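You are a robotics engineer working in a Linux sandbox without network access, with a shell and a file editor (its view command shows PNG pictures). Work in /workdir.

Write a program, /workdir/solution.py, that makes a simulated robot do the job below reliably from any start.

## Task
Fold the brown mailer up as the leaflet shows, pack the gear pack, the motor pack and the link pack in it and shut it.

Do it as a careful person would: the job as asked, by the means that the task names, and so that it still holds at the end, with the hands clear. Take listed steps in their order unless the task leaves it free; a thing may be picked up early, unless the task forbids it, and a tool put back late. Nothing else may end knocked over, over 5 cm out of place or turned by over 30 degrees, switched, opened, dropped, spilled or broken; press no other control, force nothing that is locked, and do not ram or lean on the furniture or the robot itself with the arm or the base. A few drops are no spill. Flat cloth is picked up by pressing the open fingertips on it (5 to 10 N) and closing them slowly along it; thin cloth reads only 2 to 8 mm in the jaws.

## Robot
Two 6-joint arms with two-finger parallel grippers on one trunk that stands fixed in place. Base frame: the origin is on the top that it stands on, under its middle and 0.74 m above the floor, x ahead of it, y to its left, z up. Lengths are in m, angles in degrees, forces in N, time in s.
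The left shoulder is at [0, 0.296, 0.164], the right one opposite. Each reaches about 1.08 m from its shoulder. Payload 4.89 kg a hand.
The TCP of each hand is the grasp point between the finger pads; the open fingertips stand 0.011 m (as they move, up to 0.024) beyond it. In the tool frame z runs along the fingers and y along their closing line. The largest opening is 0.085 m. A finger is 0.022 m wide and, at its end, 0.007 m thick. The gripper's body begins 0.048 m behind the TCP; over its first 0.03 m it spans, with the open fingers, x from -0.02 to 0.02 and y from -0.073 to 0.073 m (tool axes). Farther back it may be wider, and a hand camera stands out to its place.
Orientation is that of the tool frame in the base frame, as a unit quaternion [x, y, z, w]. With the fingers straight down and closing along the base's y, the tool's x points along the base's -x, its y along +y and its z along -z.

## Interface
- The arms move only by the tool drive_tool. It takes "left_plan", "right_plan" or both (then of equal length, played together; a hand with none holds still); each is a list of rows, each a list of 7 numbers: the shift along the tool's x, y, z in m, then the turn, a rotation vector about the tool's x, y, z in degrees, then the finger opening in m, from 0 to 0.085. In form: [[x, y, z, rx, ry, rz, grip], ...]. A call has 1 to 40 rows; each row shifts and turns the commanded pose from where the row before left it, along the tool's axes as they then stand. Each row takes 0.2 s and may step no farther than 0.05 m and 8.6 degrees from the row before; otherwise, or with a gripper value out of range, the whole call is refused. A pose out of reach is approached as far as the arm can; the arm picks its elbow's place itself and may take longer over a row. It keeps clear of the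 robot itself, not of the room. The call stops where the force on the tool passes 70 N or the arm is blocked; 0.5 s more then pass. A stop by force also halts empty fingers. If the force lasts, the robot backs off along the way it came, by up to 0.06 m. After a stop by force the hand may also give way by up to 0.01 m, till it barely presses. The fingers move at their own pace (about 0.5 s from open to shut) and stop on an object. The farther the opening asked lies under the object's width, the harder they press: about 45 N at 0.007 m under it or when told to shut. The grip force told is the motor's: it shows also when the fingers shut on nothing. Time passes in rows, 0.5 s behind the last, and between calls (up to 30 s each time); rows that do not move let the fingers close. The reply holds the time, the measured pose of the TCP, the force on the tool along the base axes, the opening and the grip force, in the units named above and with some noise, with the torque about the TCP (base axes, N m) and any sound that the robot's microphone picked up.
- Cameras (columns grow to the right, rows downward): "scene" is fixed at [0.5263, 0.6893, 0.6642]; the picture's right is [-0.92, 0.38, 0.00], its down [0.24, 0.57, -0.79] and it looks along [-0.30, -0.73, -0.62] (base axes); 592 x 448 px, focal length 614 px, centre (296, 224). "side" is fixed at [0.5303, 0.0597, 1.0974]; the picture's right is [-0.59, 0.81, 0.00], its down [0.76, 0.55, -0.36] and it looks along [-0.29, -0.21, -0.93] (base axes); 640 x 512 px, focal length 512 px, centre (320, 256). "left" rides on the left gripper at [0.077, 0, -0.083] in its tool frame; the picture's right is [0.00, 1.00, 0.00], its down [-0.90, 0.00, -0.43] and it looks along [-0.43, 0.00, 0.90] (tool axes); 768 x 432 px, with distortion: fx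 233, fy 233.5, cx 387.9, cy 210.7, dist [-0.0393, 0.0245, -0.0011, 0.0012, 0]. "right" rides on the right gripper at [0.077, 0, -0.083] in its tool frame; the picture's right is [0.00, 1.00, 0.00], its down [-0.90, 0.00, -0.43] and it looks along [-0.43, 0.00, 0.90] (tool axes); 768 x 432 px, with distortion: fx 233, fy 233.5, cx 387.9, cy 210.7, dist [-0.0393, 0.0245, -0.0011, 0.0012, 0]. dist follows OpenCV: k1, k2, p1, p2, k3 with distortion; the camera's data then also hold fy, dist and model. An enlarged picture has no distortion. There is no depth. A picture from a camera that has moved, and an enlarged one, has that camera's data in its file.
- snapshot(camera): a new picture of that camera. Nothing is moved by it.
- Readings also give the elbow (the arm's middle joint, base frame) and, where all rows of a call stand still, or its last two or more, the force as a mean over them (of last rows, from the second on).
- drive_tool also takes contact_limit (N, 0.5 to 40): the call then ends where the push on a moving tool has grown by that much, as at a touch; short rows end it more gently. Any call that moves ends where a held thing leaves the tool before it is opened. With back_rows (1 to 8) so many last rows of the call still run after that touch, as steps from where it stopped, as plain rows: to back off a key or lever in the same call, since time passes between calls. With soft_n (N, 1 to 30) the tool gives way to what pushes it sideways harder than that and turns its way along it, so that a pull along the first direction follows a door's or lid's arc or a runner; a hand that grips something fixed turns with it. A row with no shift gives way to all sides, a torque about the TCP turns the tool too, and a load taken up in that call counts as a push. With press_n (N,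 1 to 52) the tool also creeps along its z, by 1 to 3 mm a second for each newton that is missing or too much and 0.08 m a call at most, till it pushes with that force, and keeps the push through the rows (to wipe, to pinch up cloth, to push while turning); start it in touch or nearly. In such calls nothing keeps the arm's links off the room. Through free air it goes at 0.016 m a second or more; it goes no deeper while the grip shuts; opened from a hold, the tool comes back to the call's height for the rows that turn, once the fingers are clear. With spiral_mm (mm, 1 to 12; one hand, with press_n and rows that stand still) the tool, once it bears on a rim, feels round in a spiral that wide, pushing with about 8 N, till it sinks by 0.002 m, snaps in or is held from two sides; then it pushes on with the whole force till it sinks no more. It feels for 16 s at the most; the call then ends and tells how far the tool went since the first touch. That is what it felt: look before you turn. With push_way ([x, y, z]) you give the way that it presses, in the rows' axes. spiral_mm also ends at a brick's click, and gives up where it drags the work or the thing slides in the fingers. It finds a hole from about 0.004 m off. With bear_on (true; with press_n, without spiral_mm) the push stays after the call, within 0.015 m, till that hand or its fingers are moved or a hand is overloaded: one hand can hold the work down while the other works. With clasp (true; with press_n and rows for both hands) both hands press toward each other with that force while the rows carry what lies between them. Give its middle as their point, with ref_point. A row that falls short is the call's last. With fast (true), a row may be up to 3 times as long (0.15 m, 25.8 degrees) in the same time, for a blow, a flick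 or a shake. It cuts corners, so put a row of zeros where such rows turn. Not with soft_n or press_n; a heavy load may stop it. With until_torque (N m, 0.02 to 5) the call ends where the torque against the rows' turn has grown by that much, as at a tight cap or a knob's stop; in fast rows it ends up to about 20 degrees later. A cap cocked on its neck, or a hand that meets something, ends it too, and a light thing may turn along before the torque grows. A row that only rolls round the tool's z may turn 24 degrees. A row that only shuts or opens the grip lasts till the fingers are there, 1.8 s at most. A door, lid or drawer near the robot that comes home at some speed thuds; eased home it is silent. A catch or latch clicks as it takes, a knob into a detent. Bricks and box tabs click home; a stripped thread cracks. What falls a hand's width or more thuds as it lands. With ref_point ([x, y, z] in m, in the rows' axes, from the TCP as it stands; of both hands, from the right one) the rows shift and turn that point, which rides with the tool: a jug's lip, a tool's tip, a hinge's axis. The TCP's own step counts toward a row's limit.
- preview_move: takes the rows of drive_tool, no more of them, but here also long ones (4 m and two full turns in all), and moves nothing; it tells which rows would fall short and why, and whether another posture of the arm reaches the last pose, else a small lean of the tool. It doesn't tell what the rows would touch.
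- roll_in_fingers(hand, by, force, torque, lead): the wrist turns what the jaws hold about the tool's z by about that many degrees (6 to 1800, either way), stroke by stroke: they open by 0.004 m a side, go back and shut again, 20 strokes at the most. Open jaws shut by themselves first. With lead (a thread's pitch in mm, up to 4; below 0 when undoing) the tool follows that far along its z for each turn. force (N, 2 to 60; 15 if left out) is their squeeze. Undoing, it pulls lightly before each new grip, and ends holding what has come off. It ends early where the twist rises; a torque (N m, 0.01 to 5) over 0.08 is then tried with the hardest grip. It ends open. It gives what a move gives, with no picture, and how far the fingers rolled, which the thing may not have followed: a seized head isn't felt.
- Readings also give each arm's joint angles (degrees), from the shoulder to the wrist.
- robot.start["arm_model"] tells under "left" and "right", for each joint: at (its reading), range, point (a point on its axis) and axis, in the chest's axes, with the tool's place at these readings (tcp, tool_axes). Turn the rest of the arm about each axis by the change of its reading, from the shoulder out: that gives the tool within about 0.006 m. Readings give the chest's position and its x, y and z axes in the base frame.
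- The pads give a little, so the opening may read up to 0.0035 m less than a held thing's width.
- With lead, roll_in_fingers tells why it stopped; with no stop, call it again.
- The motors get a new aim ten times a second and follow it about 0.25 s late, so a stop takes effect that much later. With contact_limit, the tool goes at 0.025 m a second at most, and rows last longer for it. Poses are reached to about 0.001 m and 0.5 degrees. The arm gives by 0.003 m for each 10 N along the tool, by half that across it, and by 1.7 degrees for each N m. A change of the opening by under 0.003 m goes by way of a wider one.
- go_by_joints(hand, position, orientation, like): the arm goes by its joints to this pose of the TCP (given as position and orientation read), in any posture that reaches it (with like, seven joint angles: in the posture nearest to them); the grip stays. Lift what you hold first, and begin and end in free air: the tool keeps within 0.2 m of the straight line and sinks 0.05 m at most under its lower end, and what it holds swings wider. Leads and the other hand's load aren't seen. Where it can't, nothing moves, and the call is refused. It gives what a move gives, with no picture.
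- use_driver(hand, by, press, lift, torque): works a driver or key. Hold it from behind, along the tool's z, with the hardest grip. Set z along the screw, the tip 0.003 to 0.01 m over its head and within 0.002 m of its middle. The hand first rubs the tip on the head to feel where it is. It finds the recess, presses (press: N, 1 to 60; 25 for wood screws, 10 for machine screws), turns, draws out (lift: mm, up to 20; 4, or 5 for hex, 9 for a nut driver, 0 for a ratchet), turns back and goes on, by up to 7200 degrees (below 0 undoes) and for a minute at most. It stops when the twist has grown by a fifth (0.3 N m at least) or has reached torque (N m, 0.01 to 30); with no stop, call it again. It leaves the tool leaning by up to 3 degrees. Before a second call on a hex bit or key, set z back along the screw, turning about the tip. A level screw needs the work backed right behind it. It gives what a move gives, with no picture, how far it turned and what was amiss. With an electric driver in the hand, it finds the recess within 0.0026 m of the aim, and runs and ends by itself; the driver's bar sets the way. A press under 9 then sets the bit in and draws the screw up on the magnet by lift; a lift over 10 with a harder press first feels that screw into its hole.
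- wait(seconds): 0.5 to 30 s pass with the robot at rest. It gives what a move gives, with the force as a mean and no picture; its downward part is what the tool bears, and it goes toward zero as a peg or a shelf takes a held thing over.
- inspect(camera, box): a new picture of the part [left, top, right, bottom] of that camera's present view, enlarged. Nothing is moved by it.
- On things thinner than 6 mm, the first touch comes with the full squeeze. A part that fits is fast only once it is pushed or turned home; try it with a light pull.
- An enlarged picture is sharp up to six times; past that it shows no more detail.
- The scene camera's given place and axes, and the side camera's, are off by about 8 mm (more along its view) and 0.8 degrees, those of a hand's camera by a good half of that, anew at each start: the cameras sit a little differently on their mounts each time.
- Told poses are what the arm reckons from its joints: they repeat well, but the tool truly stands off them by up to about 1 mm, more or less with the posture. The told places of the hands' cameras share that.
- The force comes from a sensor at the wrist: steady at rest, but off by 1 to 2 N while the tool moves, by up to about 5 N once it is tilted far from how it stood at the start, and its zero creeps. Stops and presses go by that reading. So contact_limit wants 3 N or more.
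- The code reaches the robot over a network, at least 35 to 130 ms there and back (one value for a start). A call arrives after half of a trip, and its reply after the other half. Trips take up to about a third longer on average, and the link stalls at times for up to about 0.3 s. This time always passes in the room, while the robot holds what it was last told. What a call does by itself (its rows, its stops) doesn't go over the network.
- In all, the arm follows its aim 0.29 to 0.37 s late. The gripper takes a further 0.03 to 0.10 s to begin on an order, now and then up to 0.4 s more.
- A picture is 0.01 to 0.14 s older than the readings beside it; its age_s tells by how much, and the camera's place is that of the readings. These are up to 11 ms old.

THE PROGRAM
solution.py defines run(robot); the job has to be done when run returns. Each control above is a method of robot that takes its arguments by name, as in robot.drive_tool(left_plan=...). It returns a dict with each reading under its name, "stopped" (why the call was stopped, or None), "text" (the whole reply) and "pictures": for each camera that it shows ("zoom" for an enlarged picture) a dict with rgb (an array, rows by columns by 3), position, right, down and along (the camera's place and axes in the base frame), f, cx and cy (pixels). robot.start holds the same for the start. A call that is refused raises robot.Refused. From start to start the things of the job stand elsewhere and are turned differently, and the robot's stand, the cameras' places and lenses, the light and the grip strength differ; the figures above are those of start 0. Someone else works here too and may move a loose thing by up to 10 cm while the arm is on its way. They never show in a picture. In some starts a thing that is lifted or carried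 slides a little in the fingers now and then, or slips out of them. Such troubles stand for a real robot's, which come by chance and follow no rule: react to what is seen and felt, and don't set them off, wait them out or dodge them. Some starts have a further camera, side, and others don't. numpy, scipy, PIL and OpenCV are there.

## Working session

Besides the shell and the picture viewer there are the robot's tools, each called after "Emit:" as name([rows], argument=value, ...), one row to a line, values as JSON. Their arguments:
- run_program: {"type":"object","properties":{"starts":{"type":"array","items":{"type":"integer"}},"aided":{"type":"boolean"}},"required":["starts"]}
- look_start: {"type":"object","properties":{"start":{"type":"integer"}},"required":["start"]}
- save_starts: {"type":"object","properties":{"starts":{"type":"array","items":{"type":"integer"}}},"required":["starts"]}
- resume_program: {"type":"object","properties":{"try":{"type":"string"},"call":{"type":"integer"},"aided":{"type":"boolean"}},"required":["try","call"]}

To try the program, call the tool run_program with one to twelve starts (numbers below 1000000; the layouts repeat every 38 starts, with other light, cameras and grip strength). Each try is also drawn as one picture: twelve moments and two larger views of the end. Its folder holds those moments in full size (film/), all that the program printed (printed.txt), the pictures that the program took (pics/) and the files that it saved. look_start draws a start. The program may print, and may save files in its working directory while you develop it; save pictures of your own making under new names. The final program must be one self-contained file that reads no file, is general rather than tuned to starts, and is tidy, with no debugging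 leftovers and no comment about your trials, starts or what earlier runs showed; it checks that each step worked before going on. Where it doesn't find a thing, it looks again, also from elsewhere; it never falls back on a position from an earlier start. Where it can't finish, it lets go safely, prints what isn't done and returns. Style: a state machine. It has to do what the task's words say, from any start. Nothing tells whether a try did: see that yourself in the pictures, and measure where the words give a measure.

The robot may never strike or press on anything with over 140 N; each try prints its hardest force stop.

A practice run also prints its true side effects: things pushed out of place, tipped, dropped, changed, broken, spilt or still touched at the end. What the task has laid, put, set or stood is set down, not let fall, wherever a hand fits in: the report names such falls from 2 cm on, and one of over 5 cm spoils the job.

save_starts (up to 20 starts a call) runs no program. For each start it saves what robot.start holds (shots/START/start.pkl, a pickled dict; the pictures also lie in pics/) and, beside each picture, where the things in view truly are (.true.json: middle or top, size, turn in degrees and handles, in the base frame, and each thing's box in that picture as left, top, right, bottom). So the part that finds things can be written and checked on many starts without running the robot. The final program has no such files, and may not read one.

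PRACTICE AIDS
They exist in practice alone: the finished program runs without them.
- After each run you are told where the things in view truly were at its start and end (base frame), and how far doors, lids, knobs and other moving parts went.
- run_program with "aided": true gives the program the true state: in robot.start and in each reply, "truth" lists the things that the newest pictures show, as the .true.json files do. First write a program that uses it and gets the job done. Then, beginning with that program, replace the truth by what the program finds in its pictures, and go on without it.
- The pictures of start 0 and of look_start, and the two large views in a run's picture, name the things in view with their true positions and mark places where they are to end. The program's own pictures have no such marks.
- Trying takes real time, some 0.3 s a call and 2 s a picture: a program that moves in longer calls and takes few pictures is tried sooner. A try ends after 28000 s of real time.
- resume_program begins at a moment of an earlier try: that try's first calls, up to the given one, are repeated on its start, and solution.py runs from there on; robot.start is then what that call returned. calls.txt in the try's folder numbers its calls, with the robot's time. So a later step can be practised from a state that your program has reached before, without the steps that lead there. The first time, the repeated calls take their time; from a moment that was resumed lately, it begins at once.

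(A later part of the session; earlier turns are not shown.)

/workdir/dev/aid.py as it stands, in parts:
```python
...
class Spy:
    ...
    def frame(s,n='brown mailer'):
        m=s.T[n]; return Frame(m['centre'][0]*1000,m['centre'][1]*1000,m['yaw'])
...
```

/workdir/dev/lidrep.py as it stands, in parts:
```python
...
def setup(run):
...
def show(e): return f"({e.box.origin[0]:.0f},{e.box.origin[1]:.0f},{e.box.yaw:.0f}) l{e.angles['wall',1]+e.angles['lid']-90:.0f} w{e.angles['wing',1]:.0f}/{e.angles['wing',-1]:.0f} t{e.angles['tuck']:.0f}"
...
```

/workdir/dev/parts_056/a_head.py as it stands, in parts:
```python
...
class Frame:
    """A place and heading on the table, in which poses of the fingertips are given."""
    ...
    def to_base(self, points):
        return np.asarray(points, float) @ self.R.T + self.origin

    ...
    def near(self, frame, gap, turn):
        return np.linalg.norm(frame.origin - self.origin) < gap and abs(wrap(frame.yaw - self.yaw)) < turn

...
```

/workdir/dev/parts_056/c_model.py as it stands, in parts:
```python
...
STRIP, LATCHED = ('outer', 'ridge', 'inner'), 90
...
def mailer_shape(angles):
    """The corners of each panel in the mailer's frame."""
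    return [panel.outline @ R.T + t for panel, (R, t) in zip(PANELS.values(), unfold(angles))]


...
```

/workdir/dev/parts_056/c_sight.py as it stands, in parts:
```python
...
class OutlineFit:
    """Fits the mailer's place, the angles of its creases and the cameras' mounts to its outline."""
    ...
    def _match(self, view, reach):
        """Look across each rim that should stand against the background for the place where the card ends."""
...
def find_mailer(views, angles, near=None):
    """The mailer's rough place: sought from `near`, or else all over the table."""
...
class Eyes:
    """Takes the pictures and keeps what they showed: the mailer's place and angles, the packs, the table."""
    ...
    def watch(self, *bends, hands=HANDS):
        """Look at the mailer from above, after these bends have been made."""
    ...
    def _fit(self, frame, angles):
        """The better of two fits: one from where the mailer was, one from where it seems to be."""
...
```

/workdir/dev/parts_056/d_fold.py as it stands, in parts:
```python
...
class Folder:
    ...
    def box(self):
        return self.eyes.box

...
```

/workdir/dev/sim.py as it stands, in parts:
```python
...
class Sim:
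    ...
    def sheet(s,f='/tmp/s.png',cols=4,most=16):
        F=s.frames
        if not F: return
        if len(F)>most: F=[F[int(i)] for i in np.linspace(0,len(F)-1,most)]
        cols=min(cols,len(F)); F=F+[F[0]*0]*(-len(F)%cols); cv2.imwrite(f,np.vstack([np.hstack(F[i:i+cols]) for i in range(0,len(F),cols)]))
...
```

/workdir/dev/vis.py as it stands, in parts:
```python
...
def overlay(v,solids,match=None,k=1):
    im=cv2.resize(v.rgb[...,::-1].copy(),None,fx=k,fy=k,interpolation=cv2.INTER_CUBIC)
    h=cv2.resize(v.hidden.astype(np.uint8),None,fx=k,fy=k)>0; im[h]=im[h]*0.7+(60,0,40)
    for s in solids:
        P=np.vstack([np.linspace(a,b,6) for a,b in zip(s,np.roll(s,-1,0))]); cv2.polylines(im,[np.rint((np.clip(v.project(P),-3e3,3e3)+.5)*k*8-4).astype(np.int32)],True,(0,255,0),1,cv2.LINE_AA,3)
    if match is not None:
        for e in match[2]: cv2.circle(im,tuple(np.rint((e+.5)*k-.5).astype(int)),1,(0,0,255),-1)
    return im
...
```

```bash
cd /workdir && time python3 dev/lidrep.py 054 055 056 2>&1 | tee /tmp/lid_base.txt; cat dev/vis.py | head -40
```

```text
456 | (327,-2,271) l-51 w-1/1 t3 | (330,-4,272) l3 w-2/-1 t-7 | (329,-5,272) l-1 w89/-1 t-0 | (327,-5,272) l-2 w88/88 t1 | (330,-5,271) l85 w88/88 t90
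458 | (326,2,270) l-52 w-1/0 t2 | (326,1,272) l-0 w-0/-0 t-0 | (323,1,272) l-2 w89/-1 t1 | (319,1,272) l-2 w89/91 t1 | (323,0,272) l84 w89/91 t87
460 | (327,3,270) l-52 w2/-2 t2 | (330,3,270) l0 w-1/-0 t-1 | (328,3,270) l-1 w89/-1 t1 | (326,4,270) l-2 w88/90 t0 | (328,4,270) l85 w88/90 t90
461 | (326,2,270) l-54 w1/-1 t1 | (327,0,272) l0 w1/-1 t-2 | (324,-0,272) l-1 w89/-1 t1 | (322,-0,272) l-2 w88/88 t1 | (322,-0,271) l85 w88/88 t90
462 | (327,4,271) l-56 w-1/0 t2 | (329,3,271) l-0 w-1/-1 t-0 | (326,3,272) l-3 w89/-1 t1 | (322,2,272) l-2 w88/90 t1 | (323,2,272) l85 w88/90 t90
463 | (329,5,271) l-52 w-1/2 t2 | (329,3,273) l2 w-1/-0 t-2 | (326,3,273) l-1 w90/-1 t1 | (329,3,273) l1 w89/89 t-2 | (329,3,273) l84 w89/89 t90
464 | (328,6,270) l-51 w-1/3 t2 | (330,5,271) l0 w0/-1 t-2 | (329,5,271) l-1 w89/-1 t-0 | (329,5,271) l-0 w88/87 t-1 | (332,5,270) l84 w88/87 t90
465 | (326,1,271) l-52 w-1/0 t3 | (328,0,272) l-0 w0/-1 t-1 | (325,0,272) l-2 w89/-1 t1 | (322,0,272) l-2 w88/89 t1 | (324,1,271) l84 w88/89 t90
468 | (327,4,270) l-51 w-0/2 t3 | (331,3,270) l0 w-1/-1 t-2 | (329,3,270) l-1 w89/-1 t0 | (327,4,270) l-2 w89/88 t0 | (327,4,269) l84 w89/88 t90
469 | (327,2,272) l-53 w-1/1 t3 | (325,-3,275) l0 w-0/1 t-2 | (323,-2,274) l-1 w89/0 t1 | (321,-2,274) l-2 w88/88 t0 | (325,-2,275) l84 w88/88 t88
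472 | (328,5,269) l-51 w2/-1 t2 | (328,4,270) l6 w4/1 t6 | (336,5,269) l-1 w90/0 t12 | (337,4,270) l1 w88/87 t7 | (337,10,270) l85 w88/87 t90
489 | (308,9,270) l-51 w0/1 t3 | (311,9,271) l-1 w-0/-1 t-0 | (306,10,270) l-2 w91/-1 t1 | (304,11,270) l-2 w91/87 t1 | (305,11,270) l84 w91/87 t90
470 | (325,1,270) l-52 w0/1 t2 | (328,1,269) l-0 w-1/-1 t-1 | (326,3,269) l-2 w88/-1 t0 | (324,3,268) l-2 w87/87 t0 | (325,3,268) l84 w87/87 t90
055_start471 -
473 | (326,1,271) l-52 w-1/1 t3 | (324,-3,274) l0 w1/0 t-1 | (321,-3,274) l1 w90/2 t-3 | (323,-3,274) l-2 w89/89 t0 | (326,-3,273) l84 w89/89 t90
474 | (328,-3,270) l-51 w-0/-0 t2 | (329,-5,271) l2 w0/-0 t-1 | (327,-4,270) l-1 w89/-1 t1 | (325,-4,270) l-1 w88/88 t1 | (325,-4,270) l84 w88/88 t90
475 | (328,3,272) l-51 w1/1 t2 | (329,1,273) l-0 w-0/-1 t-1 | (328,0,274) l-1 w88/-1 t0 | (326,-0,274) l-1 w86/89 t0 | (329,1,274) l84 w86/89 t90
476 | (327,-0,271) l-52 w2/-1 t2 | (328,-2,272) l1 w-0/-0 t-1 | (327,-2,272) l-2 w88/-1 t1 | (324,-1,271) l-1 w87/91 t0 | (325,-0,271) l84 w87/91 t90
477 | (327,-1,271) l-51 w0/1 t3 | (328,-3,272) l0 w0/0 t0 | (326,-3,272) l-2 w90/-0 t2 | (323,-3,272) l-2 w90/89 t1 | (324,-3,272) l84 w90/89 t90
479 | (327,1,271) l-54 w-1/1 t1 | (326,-2,274) l1 w2/1 t-2 | (326,-2,273) l-1 w89/-0 t0 | (325,-2,273) l-1 w87/88 t1 | (329,-2,273) l84 w87/88 t90
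480 | (324,6,271) l-52 w-1/-0 t2 | (325,4,272) l-1 w0/-0 t-1 | (322,4,272) l-2 w90/-1 t1 | (319,4,272) l-2 w90/89 t1 | (321,4,272) l85 w90/89 t90
481 | (328,-0,269) l-52 w-1/-0 t3 | (328,-3,270) l0 w-0/-1 t-0 | (325,-2,270) l-2 w91/-1 t1 | (321,-2,270) l-1 w90/91 t1 | (322,-4,270) l85 w90/91 t90
482 | (324,4,272) l-57 w-1/-1 t0 | (325,3,272) l2 w-2/-1 t-3 | (323,4,272) l-2 w88/-1 t1 | (320,3,272) l-1 w86/90 t0 | (322,4,272) l84 w86/90 t90
483 | (327,4,270) l-53 w1/-0 t2 | (328,2,272) l-1 w1/-0 t-0 | (326,2,272) l-2 w89/-0 t1 | (325,3,271) l-2 w88/89 t1 | (326,3,271) l84 w88/89 t90
457 | (319,0,272) l-51 w0/-1 t3 | (321,-1,272) l2 w-1/0 t-2 | (319,-0,272) l-2 w89/-1 t0 | (317,-0,272) l-2 w88/90 t0 | (318,1,271) l85 w88/90 t90
459 | (327,-1,269) l-47 w3/0 t2 | (328,-1,270) l6 w0/2 t-7 | (331,-1,269) l2 w83/-2 t-8 | (332,-0,269) l0 w84/87 t-2 | (332,-1,268) l84 w84/87 t90
466 | (328,3,270) l-52 w-2/1 t3 | (326,-0,273) l-1 w1/-0 t-1 | (324,0,272) l-2 w91/-1 t1 | (322,1,272) l-2 w89/89 t0 | (328,1,272) l85 w89/89 t90
467 | (335,1,270) l-50 w-1/2 t2 | (333,-2,273) l2 w2/2 t-2 | (334,-2,273) l-2 w88/-0 t0 | (333,-2,273) l-1 w87/88 t-0 | (336,-2,273) l84 w87/88 t88
471 | (327,5,269) l-51 w-0/-0 t2 | (331,4,270) l4 w1/0 t3 | (331,4,267) l-0 w89/13 t10 | (328,4,268) l1 w88/9 t6 | (325,11,265) l-2 w89/8 t1 | (325,10,265) l-1 w91/91 t0 | (325,11,265) l6 w91/92 t0 | (329,9,264) l9 w92/92 t0 | (337,6,264) l10 w92/93 t0 | (343,4,263) l10 w92/93 t0 | (351,2,263) l10 w92/92 t0
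478 | (330,5,270) l-52 w-2/1 t3 | (331,4,270) l0 w-1/-1 t-2 | (329,4,270) l-2 w89/-1 t-0 | (326,3,270) l-1 w87/88 t0 | (328,3,270) l84 w87/88 t90
484 | (327,-1,270) l-53 w-1/-0 t3 | (327,-3,271) l1 w-0/-0 t-1 | (326,-3,271) l-1 w89/-1 t1 | (324,-2,270) l-2 w89/89 t1 | (325,-2,270) l85 w89/89 t90
485 | (330,1,270) l-51 w0/-1 t2 | (333,1,269) l-0 w-1/-1 t-1 | (329,1,269) l-2 w90/-1 t1 | (328,2,269) l-2 w89/90 t1 | (329,2,268) l85 w89/90 t90
488 | (326,1,270) l-52 w-1/1 t3 | (327,-2,271) l-1 w0/-0 t-0 | (323,-2,271) l-2 w90/-1 t1 | (321,-2,271) l-1 w89/88 t0 | (323,-1,270) l85 w89/88 t90
490 | (329,5,271) l-51 w-0/1 t3 | (326,1,273) l-1 w0/-0 t-1 | (325,2,273) l-2 w88/-1 t1 | (323,2,273) l-1 w87/88 t0 | (327,2,273) l84 w87/88 t90
491 | (326,2,270) l-52 w-0/1 t2 | (326,-0,272) l1 w-0/-0 t-1 | (329,-0,271) l1 w90/-1 t-2 | (326,1,271) l-2 w88/88 t0 | (330,1,271) l85 w88/88 t90
493 | (328,-2,270) l-46 w-0/-0 t2 | (326,-6,272) l2 w1/-0 t1 | (325,-6,272) l0 w89/3 t-1 | (326,-5,272) l-1 w88/89 t-0 | (322,-5,272) l85 w88/89 t85
"""offline vision harness"""
import sys,glob,json,pickle; sys.path.insert(0,'/workdir/dev')
for _f in sorted(glob.glob('/workdir/dev/parts/[a-h]_*.py')): exec(compile(open(_f).read(),_f,'exec'),globals())
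np.set_printoptions(precision=2,suppress=True,linewidth=220)
def things(s):
    th={}
    for f in glob.glob(f'/workdir/shots/{s%38}/pics/*.true.json'):
        for t in json.load(open(f))['things']: th[t['name']]=t
    return th
def tframe(t): return Frame(t['centre'][0]*1000,t['centre'][1]*1000,t['yaw'])
def pic(f):
    d=json.load(open(f[:-4]+'.json')); d['rgb']=cv2.imread(f)[...,::-1].copy(); d['name']=f[:-4].split('_')[-1]; d['file']=f; return d
def pics(run): return [pic(f) for f in sorted(glob.glob(f'/workdir/runs/{run}/pics/*.png')) if '/000_' not in f]
def hand_pose(p,grip=85):
    A=np.array([p['right'],p['down'],p['along']]).T; T=np.array([(0,1,0),(-.9026,0,-.4305),(-.4305,0,.9026)]).T; R=A@T.T
    return Pose(np.array(p['position'])*1000-R@(77,0,-83),R,grip)
def mkviews(ps,cams,grip=85):
    out=[]
    for p in ps:
        v=View(p,cams.setdefault(p['name'],Camera()),hand_pose(p,grip) if p['name'] in HANDS else None); v.rgb=p['rgb']; out.append(v)
    return out
def overlay(v,solids,match=None,k=1):
    im=cv2.resize(v.rgb[...,::-1].copy(),None,fx=k,fy=k,interpolation=cv2.INTER_CUBIC)
    h=cv2.resize(v.hidden.astype(np.uint8),None,fx=k,fy=k)>0; im[h]=im[h]*0.7+(60,0,40)
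    for s in solids:
        P=np.vstack([np.linspace(a,b,6) for a,b in zip(s,np.roll(s,-1,0))]); cv2.polylines(im,[np.rint((np.clip(v.project(P),-3e3,3e3)+.5)*k*8-4).astype(np.int32)],True,(0,255,0),1,cv2.LINE_AA,3)
    if match is not None:
        for e in match[2]: cv2.circle(im,tuple(np.rint((e+.5)*k-.5).astype(int)),1,(0,0,255),-1)
    return im
def sheet(ims,cols=2,f='/tmp/a.png'):
    ims=list(ims); ims+=[ims[0]*0]*(-len(ims)%cols); cv2.imwrite(f,np.vstack([np.hstack(ims[i:i+cols]) for i in range(0,len(ims),cols)]))
real	0m20.001s
user	0m38.822s
sys	0m0.467s
```

```bash
cd /workdir && cat > /tmp/w1.py <<'E'
__name__='x'
exec(open('/workdir/dev/lidrep.py').read())
for run in ('056_start471','056_start459','054_start472','056_start484','054_start489'):
    J,n=setup(run); S=State; e=J.eyes
    sts=[None,S.LID,S.RIGHT_WING,S.LEFT_WING,S.SHUT]
    if '471' in run: sts=sts[:3]
    for st in sts:
        e.watch(*(J.states[st][1] if st else []))
        f=e._fit(e.box,e.angles)
        print(run,show(e),round(f.share,2),{k:round(v) for k,v in e.angles.items() if k[0] in ('wall','ear') or k=='lid'})
E
python3 /tmp/w1.py; cat runs/056_start471/printed.txt | head -20
```

```text
056_start471 (327,5,269) l-51 w-0/-0 t2 0.76 {('wall', 1): 88, ('wall', -1): 89, 'lid': -49, ('ear', 1, 1): 81, ('ear', 1, -1): 85, ('ear', -1, 1): 84, ('ear', -1, -1): 86}
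056_start471 (331,4,270) l4 w1/0 t3 0.83 {('wall', 1): 94, ('wall', -1): 88, 'lid': 0, ('ear', 1, 1): 86, ('ear', 1, -1): 85, ('ear', -1, 1): 87, ('ear', -1, -1): 85}
056_start471 (331,4,267) l-0 w89/13 t10 0.64 {('wall', 1): 90, ('wall', -1): 82, 'lid': -1, ('ear', 1, 1): 88, ('ear', 1, -1): 81, ('ear', -1, 1): 86, ('ear', -1, -1): 83}
056_start459 (327,-1,269) l-47 w3/0 t2 0.72 {('wall', 1): 88, ('wall', -1): 89, 'lid': -45, ('ear', 1, 1): 85, ('ear', 1, -1): 86, ('ear', -1, 1): 85, ('ear', -1, -1): 86}
056_start459 (328,-1,270) l6 w0/2 t-7 0.71 {('wall', 1): 87, ('wall', -1): 90, 'lid': 9, ('ear', 1, 1): 86, ('ear', 1, -1): 86, ('ear', -1, 1): 85, ('ear', -1, -1): 87}
056_start459 (331,-1,269) l2 w83/-2 t-8 0.74 {('wall', 1): 88, ('wall', -1): 90, 'lid': 4, ('ear', 1, 1): 86, ('ear', 1, -1): 87, ('ear', -1, 1): 86, ('ear', -1, -1): 87}
056_start459 (332,-0,269) l0 w84/87 t-2 0.8 {('wall', 1): 89, ('wall', -1): 90, 'lid': 1, ('ear', 1, 1): 87, ('ear', 1, -1): 87, ('ear', -1, 1): 86, ('ear', -1, -1): 87}
056_start459 (332,-1,268) l84 w84/87 t90 0.73 {('wall', 1): 89, ('wall', -1): 88, 'lid': 85, ('ear', 1, 1): 87, ('ear', 1, -1): 85, ('ear', -1, 1): 86, ('ear', -1, -1): 86}
054_start472 (328,5,269) l-51 w2/-1 t2 0.73 {('wall', 1): 85, ('wall', -1): 89, 'lid': -46, ('ear', 1, 1): 82, ('ear', 1, -1): 85, ('ear', -1, 1): 83, ('ear', -1, -1): 86}
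054_start472 (328,4,270) l6 w4/1 t6 0.82 {('wall', 1): 81, ('wall', -1): 90, 'lid': 15, ('ear', 1, 1): 81, ('ear', 1, -1): 86, ('ear', -1, 1): 81, ('ear', -1, -1): 86}
054_start472 (336,5,269) l-1 w90/0 t12 0.78 {('wall', 1): 86, ('wall', -1): 90, 'lid': 3, ('ear', 1, 1): 83, ('ear', 1, -1): 86, ('ear', -1, 1): 83, ('ear', -1, -1): 86}
054_start472 (337,4,270) l1 w88/87 t7 0.75 {('wall', 1): 86, ('wall', -1): 89, 'lid': 5, ('ear', 1, 1): 84, ('ear', 1, -1): 86, ('ear', -1, 1): 84, ('ear', -1, -1): 86}
054_start472 (337,10,270) l85 w88/87 t90 0.77 {('wall', 1): 89, ('wall', -1): 88, 'lid': 86, ('ear', 1, 1): 85, ('ear', 1, -1): 85, ('ear', -1, 1): 84, ('ear', -1, -1): 85}
056_start484 (327,-1,270) l-53 w-1/-0 t3 0.82 {('wall', 1): 84, ('wall', -1): 89, 'lid': -47, ('ear', 1, 1): 82, ('ear', 1, -1): 86, ('ear', -1, 1): 82, ('ear', -1, -1): 85}
056_start484 (327,-3,271) l1 w-0/-0 t-1 0.82 {('wall', 1): 85, ('wall', -1): 90, 'lid': 6, ('ear', 1, 1): 84, ('ear', 1, -1): 86, ('ear', -1, 1): 83, ('ear', -1, -1): 86}
056_start484 (326,-3,271) l-1 w89/-1 t1 0.82 {('wall', 1): 86, ('wall', -1): 90, 'lid': 2, ('ear', 1, 1): 85, ('ear', 1, -1): 86, ('ear', -1, 1): 84, ('ear', -1, -1): 86}
056_start484 (324,-2,270) l-2 w89/89 t1 0.83 {('wall', 1): 86, ('wall', -1): 90, 'lid': 2, ('ear', 1, 1): 85, ('ear', 1, -1): 86, ('ear', -1, 1): 84, ('ear', -1, -1): 86}
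056_start484 (325,-2,270) l85 w89/89 t90 0.79 {('wall', 1): 88, ('wall', -1): 89, 'lid': 87, ('ear', 1, 1): 85, ('ear', 1, -1): 86, ('ear', -1, 1): 85, ('ear', -1, -1): 86}
054_start489 (308,9,270) l-51 w0/1 t3 0.78 {('wall', 1): 83, ('wall', -1): 89, 'lid': -45, ('ear', 1, 1): 82, ('ear', 1, -1): 86, ('ear', -1, 1): 83, ('ear', -1, -1): 86}
054_start489 (311,9,271) l-1 w-0/-1 t-0 0.73 {('wall', 1): 85, ('wall', -1): 90, 'lid': 4, ('ear', 1, 1): 83, ('ear', 1, -1): 86, ('ear', -1, 1): 83, ('ear', -1, -1): 86}
054_start489 (306,10,270) l-2 w91/-1 t1 0.78 {('wall', 1): 85, ('wall', -1): 88, 'lid': 2, ('ear', 1, 1): 84, ('ear', 1, -1): 85, ('ear', -1, 1): 84, ('ear', -1, -1): 86}
054_start489 (304,11,270) l-2 w91/87 t1 0.85 {('wall', 1): 85, ('wall', -1): 89, 'lid': 3, ('ear', 1, 1): 84, ('ear', 1, -1): 86, ('ear', -1, 1): 84, ('ear', -1, -1): 86}
054_start489 (305,11,270) l84 w91/87 t90 0.77 {('wall', 1): 87, ('wall', -1): 89, 'lid': 87, ('ear', 1, 1): 84, ('ear', 1, -1): 85, ('ear', -1, 1): 85, ('ear', -1, -1): 86}
Trouble with packing the gear pack: the fingers did not close on the gear pack
Trouble with folding the right wing in: a crease stands at only 73 degrees
Trouble with tucking the lid in: the right hand fell short of its aim
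Trouble with tucking the lid in: the right hand fell short of its aim
Trouble with tucking the lid in: the right hand fell short of its aim
Trouble with tucking the lid in: the right hand fell short of its aim
Trouble with tucking the lid in: the right hand fell short of its aim
Trouble with tucking the lid in: the right hand fell short of its aim
Not done: tucking the lid in
```

```bash
cd /workdir && cat > dev/lidstress.py <<'E'
__name__='x'
exec(open('/workdir/dev/lidrep.py').read())
VAR=os.environ.get('VAR','')
def fit_var(self, frame, angles):
    slack = {name: 6 for name, angle in angles.items()
             if name != 'floor' and not (name[0] in STRIP and angle in (0, LATCHED))}
    if angles['outer',1]==angles['outer',-1]==LATCHED:
        if VAR=='front':
            angles=angles|{('wall',-1):89}; slack.pop(('wall',-1))
        if VAR=='prior':
            t={n:(89 if n==('wall',-1) else 86) for n in angles if n[0] in('wall','ear')}
            angles=angles|t; slack|={n:1 for n in t}
        if VAR=='fixed':
            t={n:(89 if n==('wall',-1) else 86) for n in angles if n[0] in('wall','ear')}
            angles=angles|t; slack={n:6 for n in slack if n not in t}
    fit, rough = OutlineFit(self.views, frame, angles, slack), find_mailer(self.views, angles, frame)
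    if rough.near(fit.frame, 6, 3):
        return fit
    return max(fit, OutlineFit(self.views, rough, angles, slack), key=lambda fit: fit.share)
if VAR: Eyes._fit=fit_var
def job2(a):
    run,seed=a
    try: J,n=setup(run)
    except ValueError: return None
    S=State; sts=[None,S.LID,S.RIGHT_WING,S.LEFT_WING,S.SHUT]
    if run=='056_start471': sts=[None,S.LID]+[S.RIGHT_WING]*3+[S.LEFT_WING]
    elif n!=len(sts): return None
    rng=np.random.default_rng(seed); e=J.eyes; out=[]
    for st in sts:
        if seed:
            e.box=Frame(*(np.r_[e.box.origin[:2],e.box.yaw]+rng.normal(0,1,3)*(2,2,1)))
            for k in ('lid','tuck'): e.angles[k]+=rng.normal(0,2)
        try: e.watch(*(J.states[st][1] if st else [])); ok=1
        except Trouble as t: ok=0
        out.append([*e.box.origin[:2],e.box.yaw,e.angles['wall',1],e.angles['wall',-1],e.angles['lid'],e.angles['wing',1],e.angles['wing',-1],e.angles['tuck'],ok])
    return np.array(out)
rs=[os.path.basename(r) for p in sys.argv[2:] for r in sorted(glob.glob(f'/workdir/runs/{p}*'))]; N=int(sys.argv[1])
import __main__; job2.__module__='__main__'
with Pool(2) as P: res=P.map(job2,[(r,s) for r in rs for s in range(N)])
A=[]
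for i,r in enumerate(rs):
    x=res[i*N:(i+1)*N]
    if x[0] is None: continue
    x=np.array(x)
    if '471' in r or '459' in r or '472' in r:
        print(r)
        for k in range(x.shape[1]): print('  ',np.round(x[:,k].min(0)).astype(int),np.round(x[:,k].max(0)).astype(int))
    if x.shape[1]==5: A.append(x)
A=np.array(A); print('all: spread within run (max)'); print(np.round(np.ptp(A,axis=1).max(0),1))
print('min'); print(np.round(A.min((0,1)),1)); print('max'); print(np.round(A.max((0,1)),1))
E
for v in "" prior fixed; do echo "== $v"; VAR=$v python3 dev/lidstress.py 5 054 055 056; done
```

```text
== 
054_start472
   [327   5 269  85  89 -47   1  -1  -1   1] [328   5 269  85  89 -46   2   0   6   1]
   [328   4 270  81  89  13   1   1   0   1] [328   4 270  83  90  16   5   2   7   1]
   [336   5 269  86  90   3  88  -2  10   1] [336   5 270  86  90   4  90  10  12   1]
   [337   4 270  86  89   2  87  87   7   1] [337   4 270  87  89   5  90  90   8   1]
   [337  10 270  89  88  86  87  87  90   1] [337  10 270  89  88  86  90  90  90   1]
056_start459
   [327  -1 269  88  89 -46   3   0  -1   1] [327  -1 269  88  89 -45   4   1   6   1]
   [328  -1 269  86  90   9   0   1  -7   1] [328  -1 270  87  90  10   1   6   7   1]
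   [331  -1 269  88  90   0  82  -2 -10   1] [331  -1 269  89  90   5  87   1  -1   1]
   [332   0 269  89  90   1  83  87  -3   1] [333   0 269  89  90   2  85  87  -1   1]
   [332  -1 268  89  88  85  83  87  90   1] [332  -1 268  89  88  85  85  87  90   1]
056_start471
   [327   5 269  88  89 -49   0  -1  -1   1] [327   5 269  88  89 -48   0   0   6   1]
   [331   4 270  94  87   0   1   0   0   1] [332   4 270  94  88   0   1   1   8   1]
   [325   4 266  88  81  -1  88   1  -4   1] [332   5 269  91  84   3  91  13  10   1]
   [325   4 268  88  78  -1  87  -1  -1   1] [329   4 270  90  84   3  89   9   6   1]
   [325  10 265  88  80  -1  89   1   1   1] [325  11 265  89  82   0  92   8   2   1]
   [325  10 264  89  82  -1  87  88  -2   1] [325  11 265  90  84   1  91  91   3   1]
all: spread within run (max)
[[ 0.1  0.1  0.1  0.3  0.1  2.2  1.9  1.7  7.5  0. ]
 [ 0.5  0.1  0.9  2.4  0.4  4.2  3.6  4.4 13.9  0. ]
 [ 0.6  0.2  0.6  8.9  0.5 14.   5.3 12.3  9.8  0. ]
 [ 0.5  0.1  0.   0.9  0.6  2.5  2.1  2.2  1.3  0. ]
 [ 0.2  0.   0.1  1.4  0.1  1.7  2.1  2.2  2.   0. ]]
min
[[308.4  -3.5 268.9  82.7  88.6 -50.4  -2.2  -2.2  -1.6   1. ]
 [310.5  -5.9 268.9  80.6  89.2  -0.1  -2.1  -3.9  -7.7   1. ]
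 [305.7  -5.7 268.9  76.7  87.5  -1.3  81.9  -2.1 -10.4   1. ]
 [304.1  -5.3 268.3  84.1  86.7  -1.3  83.5  86.8  -2.7   1. ]
 [305.3  -5.1 267.7  86.1  87.7  83.5  83.5  86.8  85.4   1. ]]
max
[[335.    9.1 272.4  89.4  89.5 -43.    3.6   3.1   6.3   1. ]
 [332.7   9.3 274.9  91.7  90.7  16.    4.8   5.8   6.7   1. ]
 [336.1  10.1 274.4  90.5  91.   17.   93.1  10.2  11.8   1. ]
 [336.7  10.9 274.4  90.5  90.4   5.   90.8  91.3   8.1   1. ]
 [336.8  10.9 275.   90.8  90.   88.1  90.8  91.3  90.    1. ]]
== prior
054_start472
   [328   5 269  86  89 -49   0  -1  -1   1] [328   5 269  86  89 -47   0   0   6   1]
   [329   4 270  85  89   7   0   0   3   1] [329   4 270  86  89   8   1   0  10   1]
   [336   5 269  86  89   3  88  -2  10   1] [336   5 270  87  89   4  90  13  12   1]
   [337   4 270  86  89   3  87  87   7   1] [337   4 270  87  89   5  90  90   8   1]
   [336  10 270  87  89  87  87  87  90   1] [336  10 270  87  89  87  90  90  90   1]
056_start459
   [327  -1 269  87  89 -45   2  -1  -1   1] [327  -1 269  88  89 -43   3   0   6   1]
   [328  -1 270  86  89   9   0   0  -7   1] [328  -1 270  87  89   9   2   2  -7   1]
   [330  -1 269  87  89   5  82  -2 -12   1] [331  -1 270  87  90   7  84   1  -8   1]
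   [332   0 269  87  89   4  82  86  -5   1] [332   0 269  87  89   4  83  86  -5   1]
   [330  -1 268  87  89  87  82  86  90   1] [330  -1 268  87  89  87  83  86  90   1]
056_start471
   [327   5 269  87  89 -48  -1  -1  -1   1] [327   5 269  87  89 -47   0   0   6   1]
   [326   4 270  89  89   7   1   0  -1   1] [327   4 270  89  89   7   1   1   7   1]
   [324   4 270  87  89   2  88  -1  -5   1] [324   4 270  88  89   4  90   0   0   1]
   [323   4 270  88  89   2  89  -1  -1   1] [324   4 270  88  89   2  90  -1  -1   1]
   [325  10 265  87  89   2  90   0  -2   1] [325  10 265  87  89   2  90   1  -2   1]
   [325  10 265  88  89   1  88  89  -4   1] [325  10 265  88  89   2  91  91   0   1]
all: spread within run (max)
[[ 0.1  0.1  0.1  0.4  0.1  2.3  1.8  2.   7.5  0. ]
 [ 0.3  0.2  0.5  0.5  0.1  2.2  2.7  4.  10.4  0. ]
 [ 0.4  0.1  0.3  0.3  0.2  1.7  2.2 15.1  3.3  0. ]
 [ 0.1  0.   0.   0.4  0.   1.7  2.4  2.3  0.8  0. ]
 [ 0.1  0.   0.1  0.1  0.   0.1  2.4  2.3  0.1  0. ]]
min
[[309.   -3.5 268.9  84.2  88.4 -52.6  -1.9  -1.9  -1.5   1. ]
 [310.9  -5.8 269.2  84.7  88.7   2.8  -1.8  -4.4  -7.3   1. ]
 [306.   -5.6 268.9  85.6  88.9   1.   81.7  -2.2 -11.8   1. ]
 [304.5  -5.3 268.3  85.5  88.8   1.5  82.3  85.8  -5.2   1. ]
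 [305.2  -5.2 267.8  86.4  88.4  86.5  82.3  85.8  87.2   1. ]]
max
[[335.4   9.  272.4  88.1  89.7 -42.3   3.3   2.2   6.2   1. ]
 [333.9   9.3 275.3  88.9  89.5   9.3   2.    1.8  10.5   1. ]
 [336.4  10.  274.5  87.5  89.7   7.2  91.3  13.   11.9   1. ]
 [336.7  10.9 274.4  87.8  89.4   5.   90.7  91.2   7.9   1. ]
 [336.3  10.9 275.   87.9  89.6  88.2  90.7  91.2  90.    1. ]]
== fixed
054_start472
   [328   5 269  86  89 -49  -1  -1  -1   1] [328   5 269  86  89 -48  -1  -1   6   1]
   [329   4 270  86  89   6   0   0   3   1] [329   4 270  86  89   7   0   0  11   1]
   [337   5 269  86  89   4  90   0  10   1] [337   5 269  86  89   4  91  13  13   1]
   [336   4 270  86  89   4  88  88   7   1] [337   4 270  86  89   5  90  90  12   1]
   [336  10 270  86  89  88  88  88  90   1] [336  10 271  86  89  88  90  90  90   1]
056_start459
   [327  -1 269  86  89 -43   3  -1  -1   1] [327  -1 269  86  89 -41   4   1   6   1]
   [327  -1 270  86  89  10   0   1  -8   1] [327  -1 270  86  89  10   0   2  -7   1]
   [330  -1 269  86  89   8  82  -2 -14   1] [330  -1 270  86  89   9  84  -1  -8   1]
   [331   0 269  86  89   6  82  86  -7   1] [331   0 269  86  89   7  83  86  -6   1]
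   [330  -1 268  86  89  88  82  86  90   1] [330  -1 268  86  89  88  83  86  90   1]
056_start471
   [327   5 269  86  89 -47  -1  -1  -1   1] [327   5 269  86  89 -46   0   1   6   1]
   [323   4 270  86  89   9   1   0  -2   1] [323   4 270  86  89  10   1   0   7   1]
   [323   4 269  86  89   4  89   0  -2   1] [325   5 270  86  89   5  90   4   0   1]
   [323   4 270  86  89   4  90   0  -2   1] [323   4 270  86  89   4  90   1  -1   1]
   [324  10 264  86  89   4  90   1  -2   1] [324  10 265  86  89   4  90   1  -2   1]
   [323  11 264  86  89   5  88  89  -4   1] [323  11 264  86  89   5  89  90  -2   1]
all: spread within run (max)
[[ 0.1  0.1  0.1  0.   0.   2.5  2.7  2.5  8.1  0. ]
 [ 0.5  0.1  0.5  0.   0.   3.3  2.1  3.3 10.1  0. ]
 [ 0.6  0.1  0.7  0.   0.   2.7  3.7 13.3  8.8  0. ]
 [ 0.3  0.   0.   0.   0.   1.2  1.9  2.5  4.6  0. ]
 [ 0.   0.   0.   0.   0.   0.1  1.9  2.5  0.1  0. ]]
min
[[308.7  -3.5 268.9  86.   89.  -54.6  -2.3  -3.   -2.3   1. ]
 [310.9  -5.9 269.2  86.   89.    2.5  -2.9  -3.7 -10.2   1. ]
 [306.   -5.7 269.   86.   89.    1.1  81.6  -4.8 -13.7   1. ]
 [304.5  -5.3 268.3  86.   89.    1.2  82.3  86.1  -6.8   1. ]
 [305.1  -5.3 267.8  86.   89.   87.6  82.3  86.1  87.3   1. ]]
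max
[[334.8   9.1 272.4  86.   89.  -41.    4.    2.5   6.7   1. ]
 [333.6   9.3 275.2  86.   89.    9.9   2.6   1.7  10.6   1. ]
 [336.6  10.  274.5  86.   89.    8.8  91.2  13.4  13.1   1. ]
 [336.6  10.9 274.3  86.   89.    6.6  90.6  91.2  11.6   1. ]
 [335.8  10.9 275.1  86.   89.   88.8  90.6  91.2  90.    1. ]]
```

```bash
cd /workdir && ls runs/054_start472; cat > /tmp/w2.py <<'E'
__name__='x'
exec(open('/workdir/dev/lidrep.py').read())
ims=[]
for run in ('054_start472','056_start459','056_start471'):
    J,n=setup(run); S=State; e=J.eyes
    for k,st in enumerate([None,S.LID,S.RIGHT_WING]):
        e.watch(*(J.states[st][1] if st else []))
    f=e._fit(e.box,e.angles); print(k,show(e),round(f.share,2),[np.round(c.mount,1) for c in e.cameras.values()])
    for v in e.views: ims.append(overlay(v,[f.frame.to_base(s) for s in mailer_shape(f.angles)],f._match(v,3),k=3)[560:1160,870:1420])
sheet([ims[i] for i in (0,2,4,1,3,5)],3)
E
python3 /tmp/w2.py
```

```text
calls.txt
film
film.png
pics
printed.txt
solution.py
2 (336,5,269) l-1 w90/0 t12 0.78 [array([ 1.6,  0. ,  1. ,  0.1, -0.1,  0.5]), array([-1.2, -3.8, -2.2,  0. , -0.4,  0.1])]
2 (331,-1,269) l2 w83/-2 t-8 0.74 [array([-3.8, -0.8,  5.9,  0. , -0.1,  0.7]), array([ 4.9,  4.1,  9.1, -0.5,  0.2,  0.4])]
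2 (331,4,267) l-0 w89/13 t10 0.64 [array([-2.7,  0.5, -5.1, -0.3,  0.2,  0.1]), array([ 1.7, -2.3, -5.3, -0. , -0.2,  0.2])]
```

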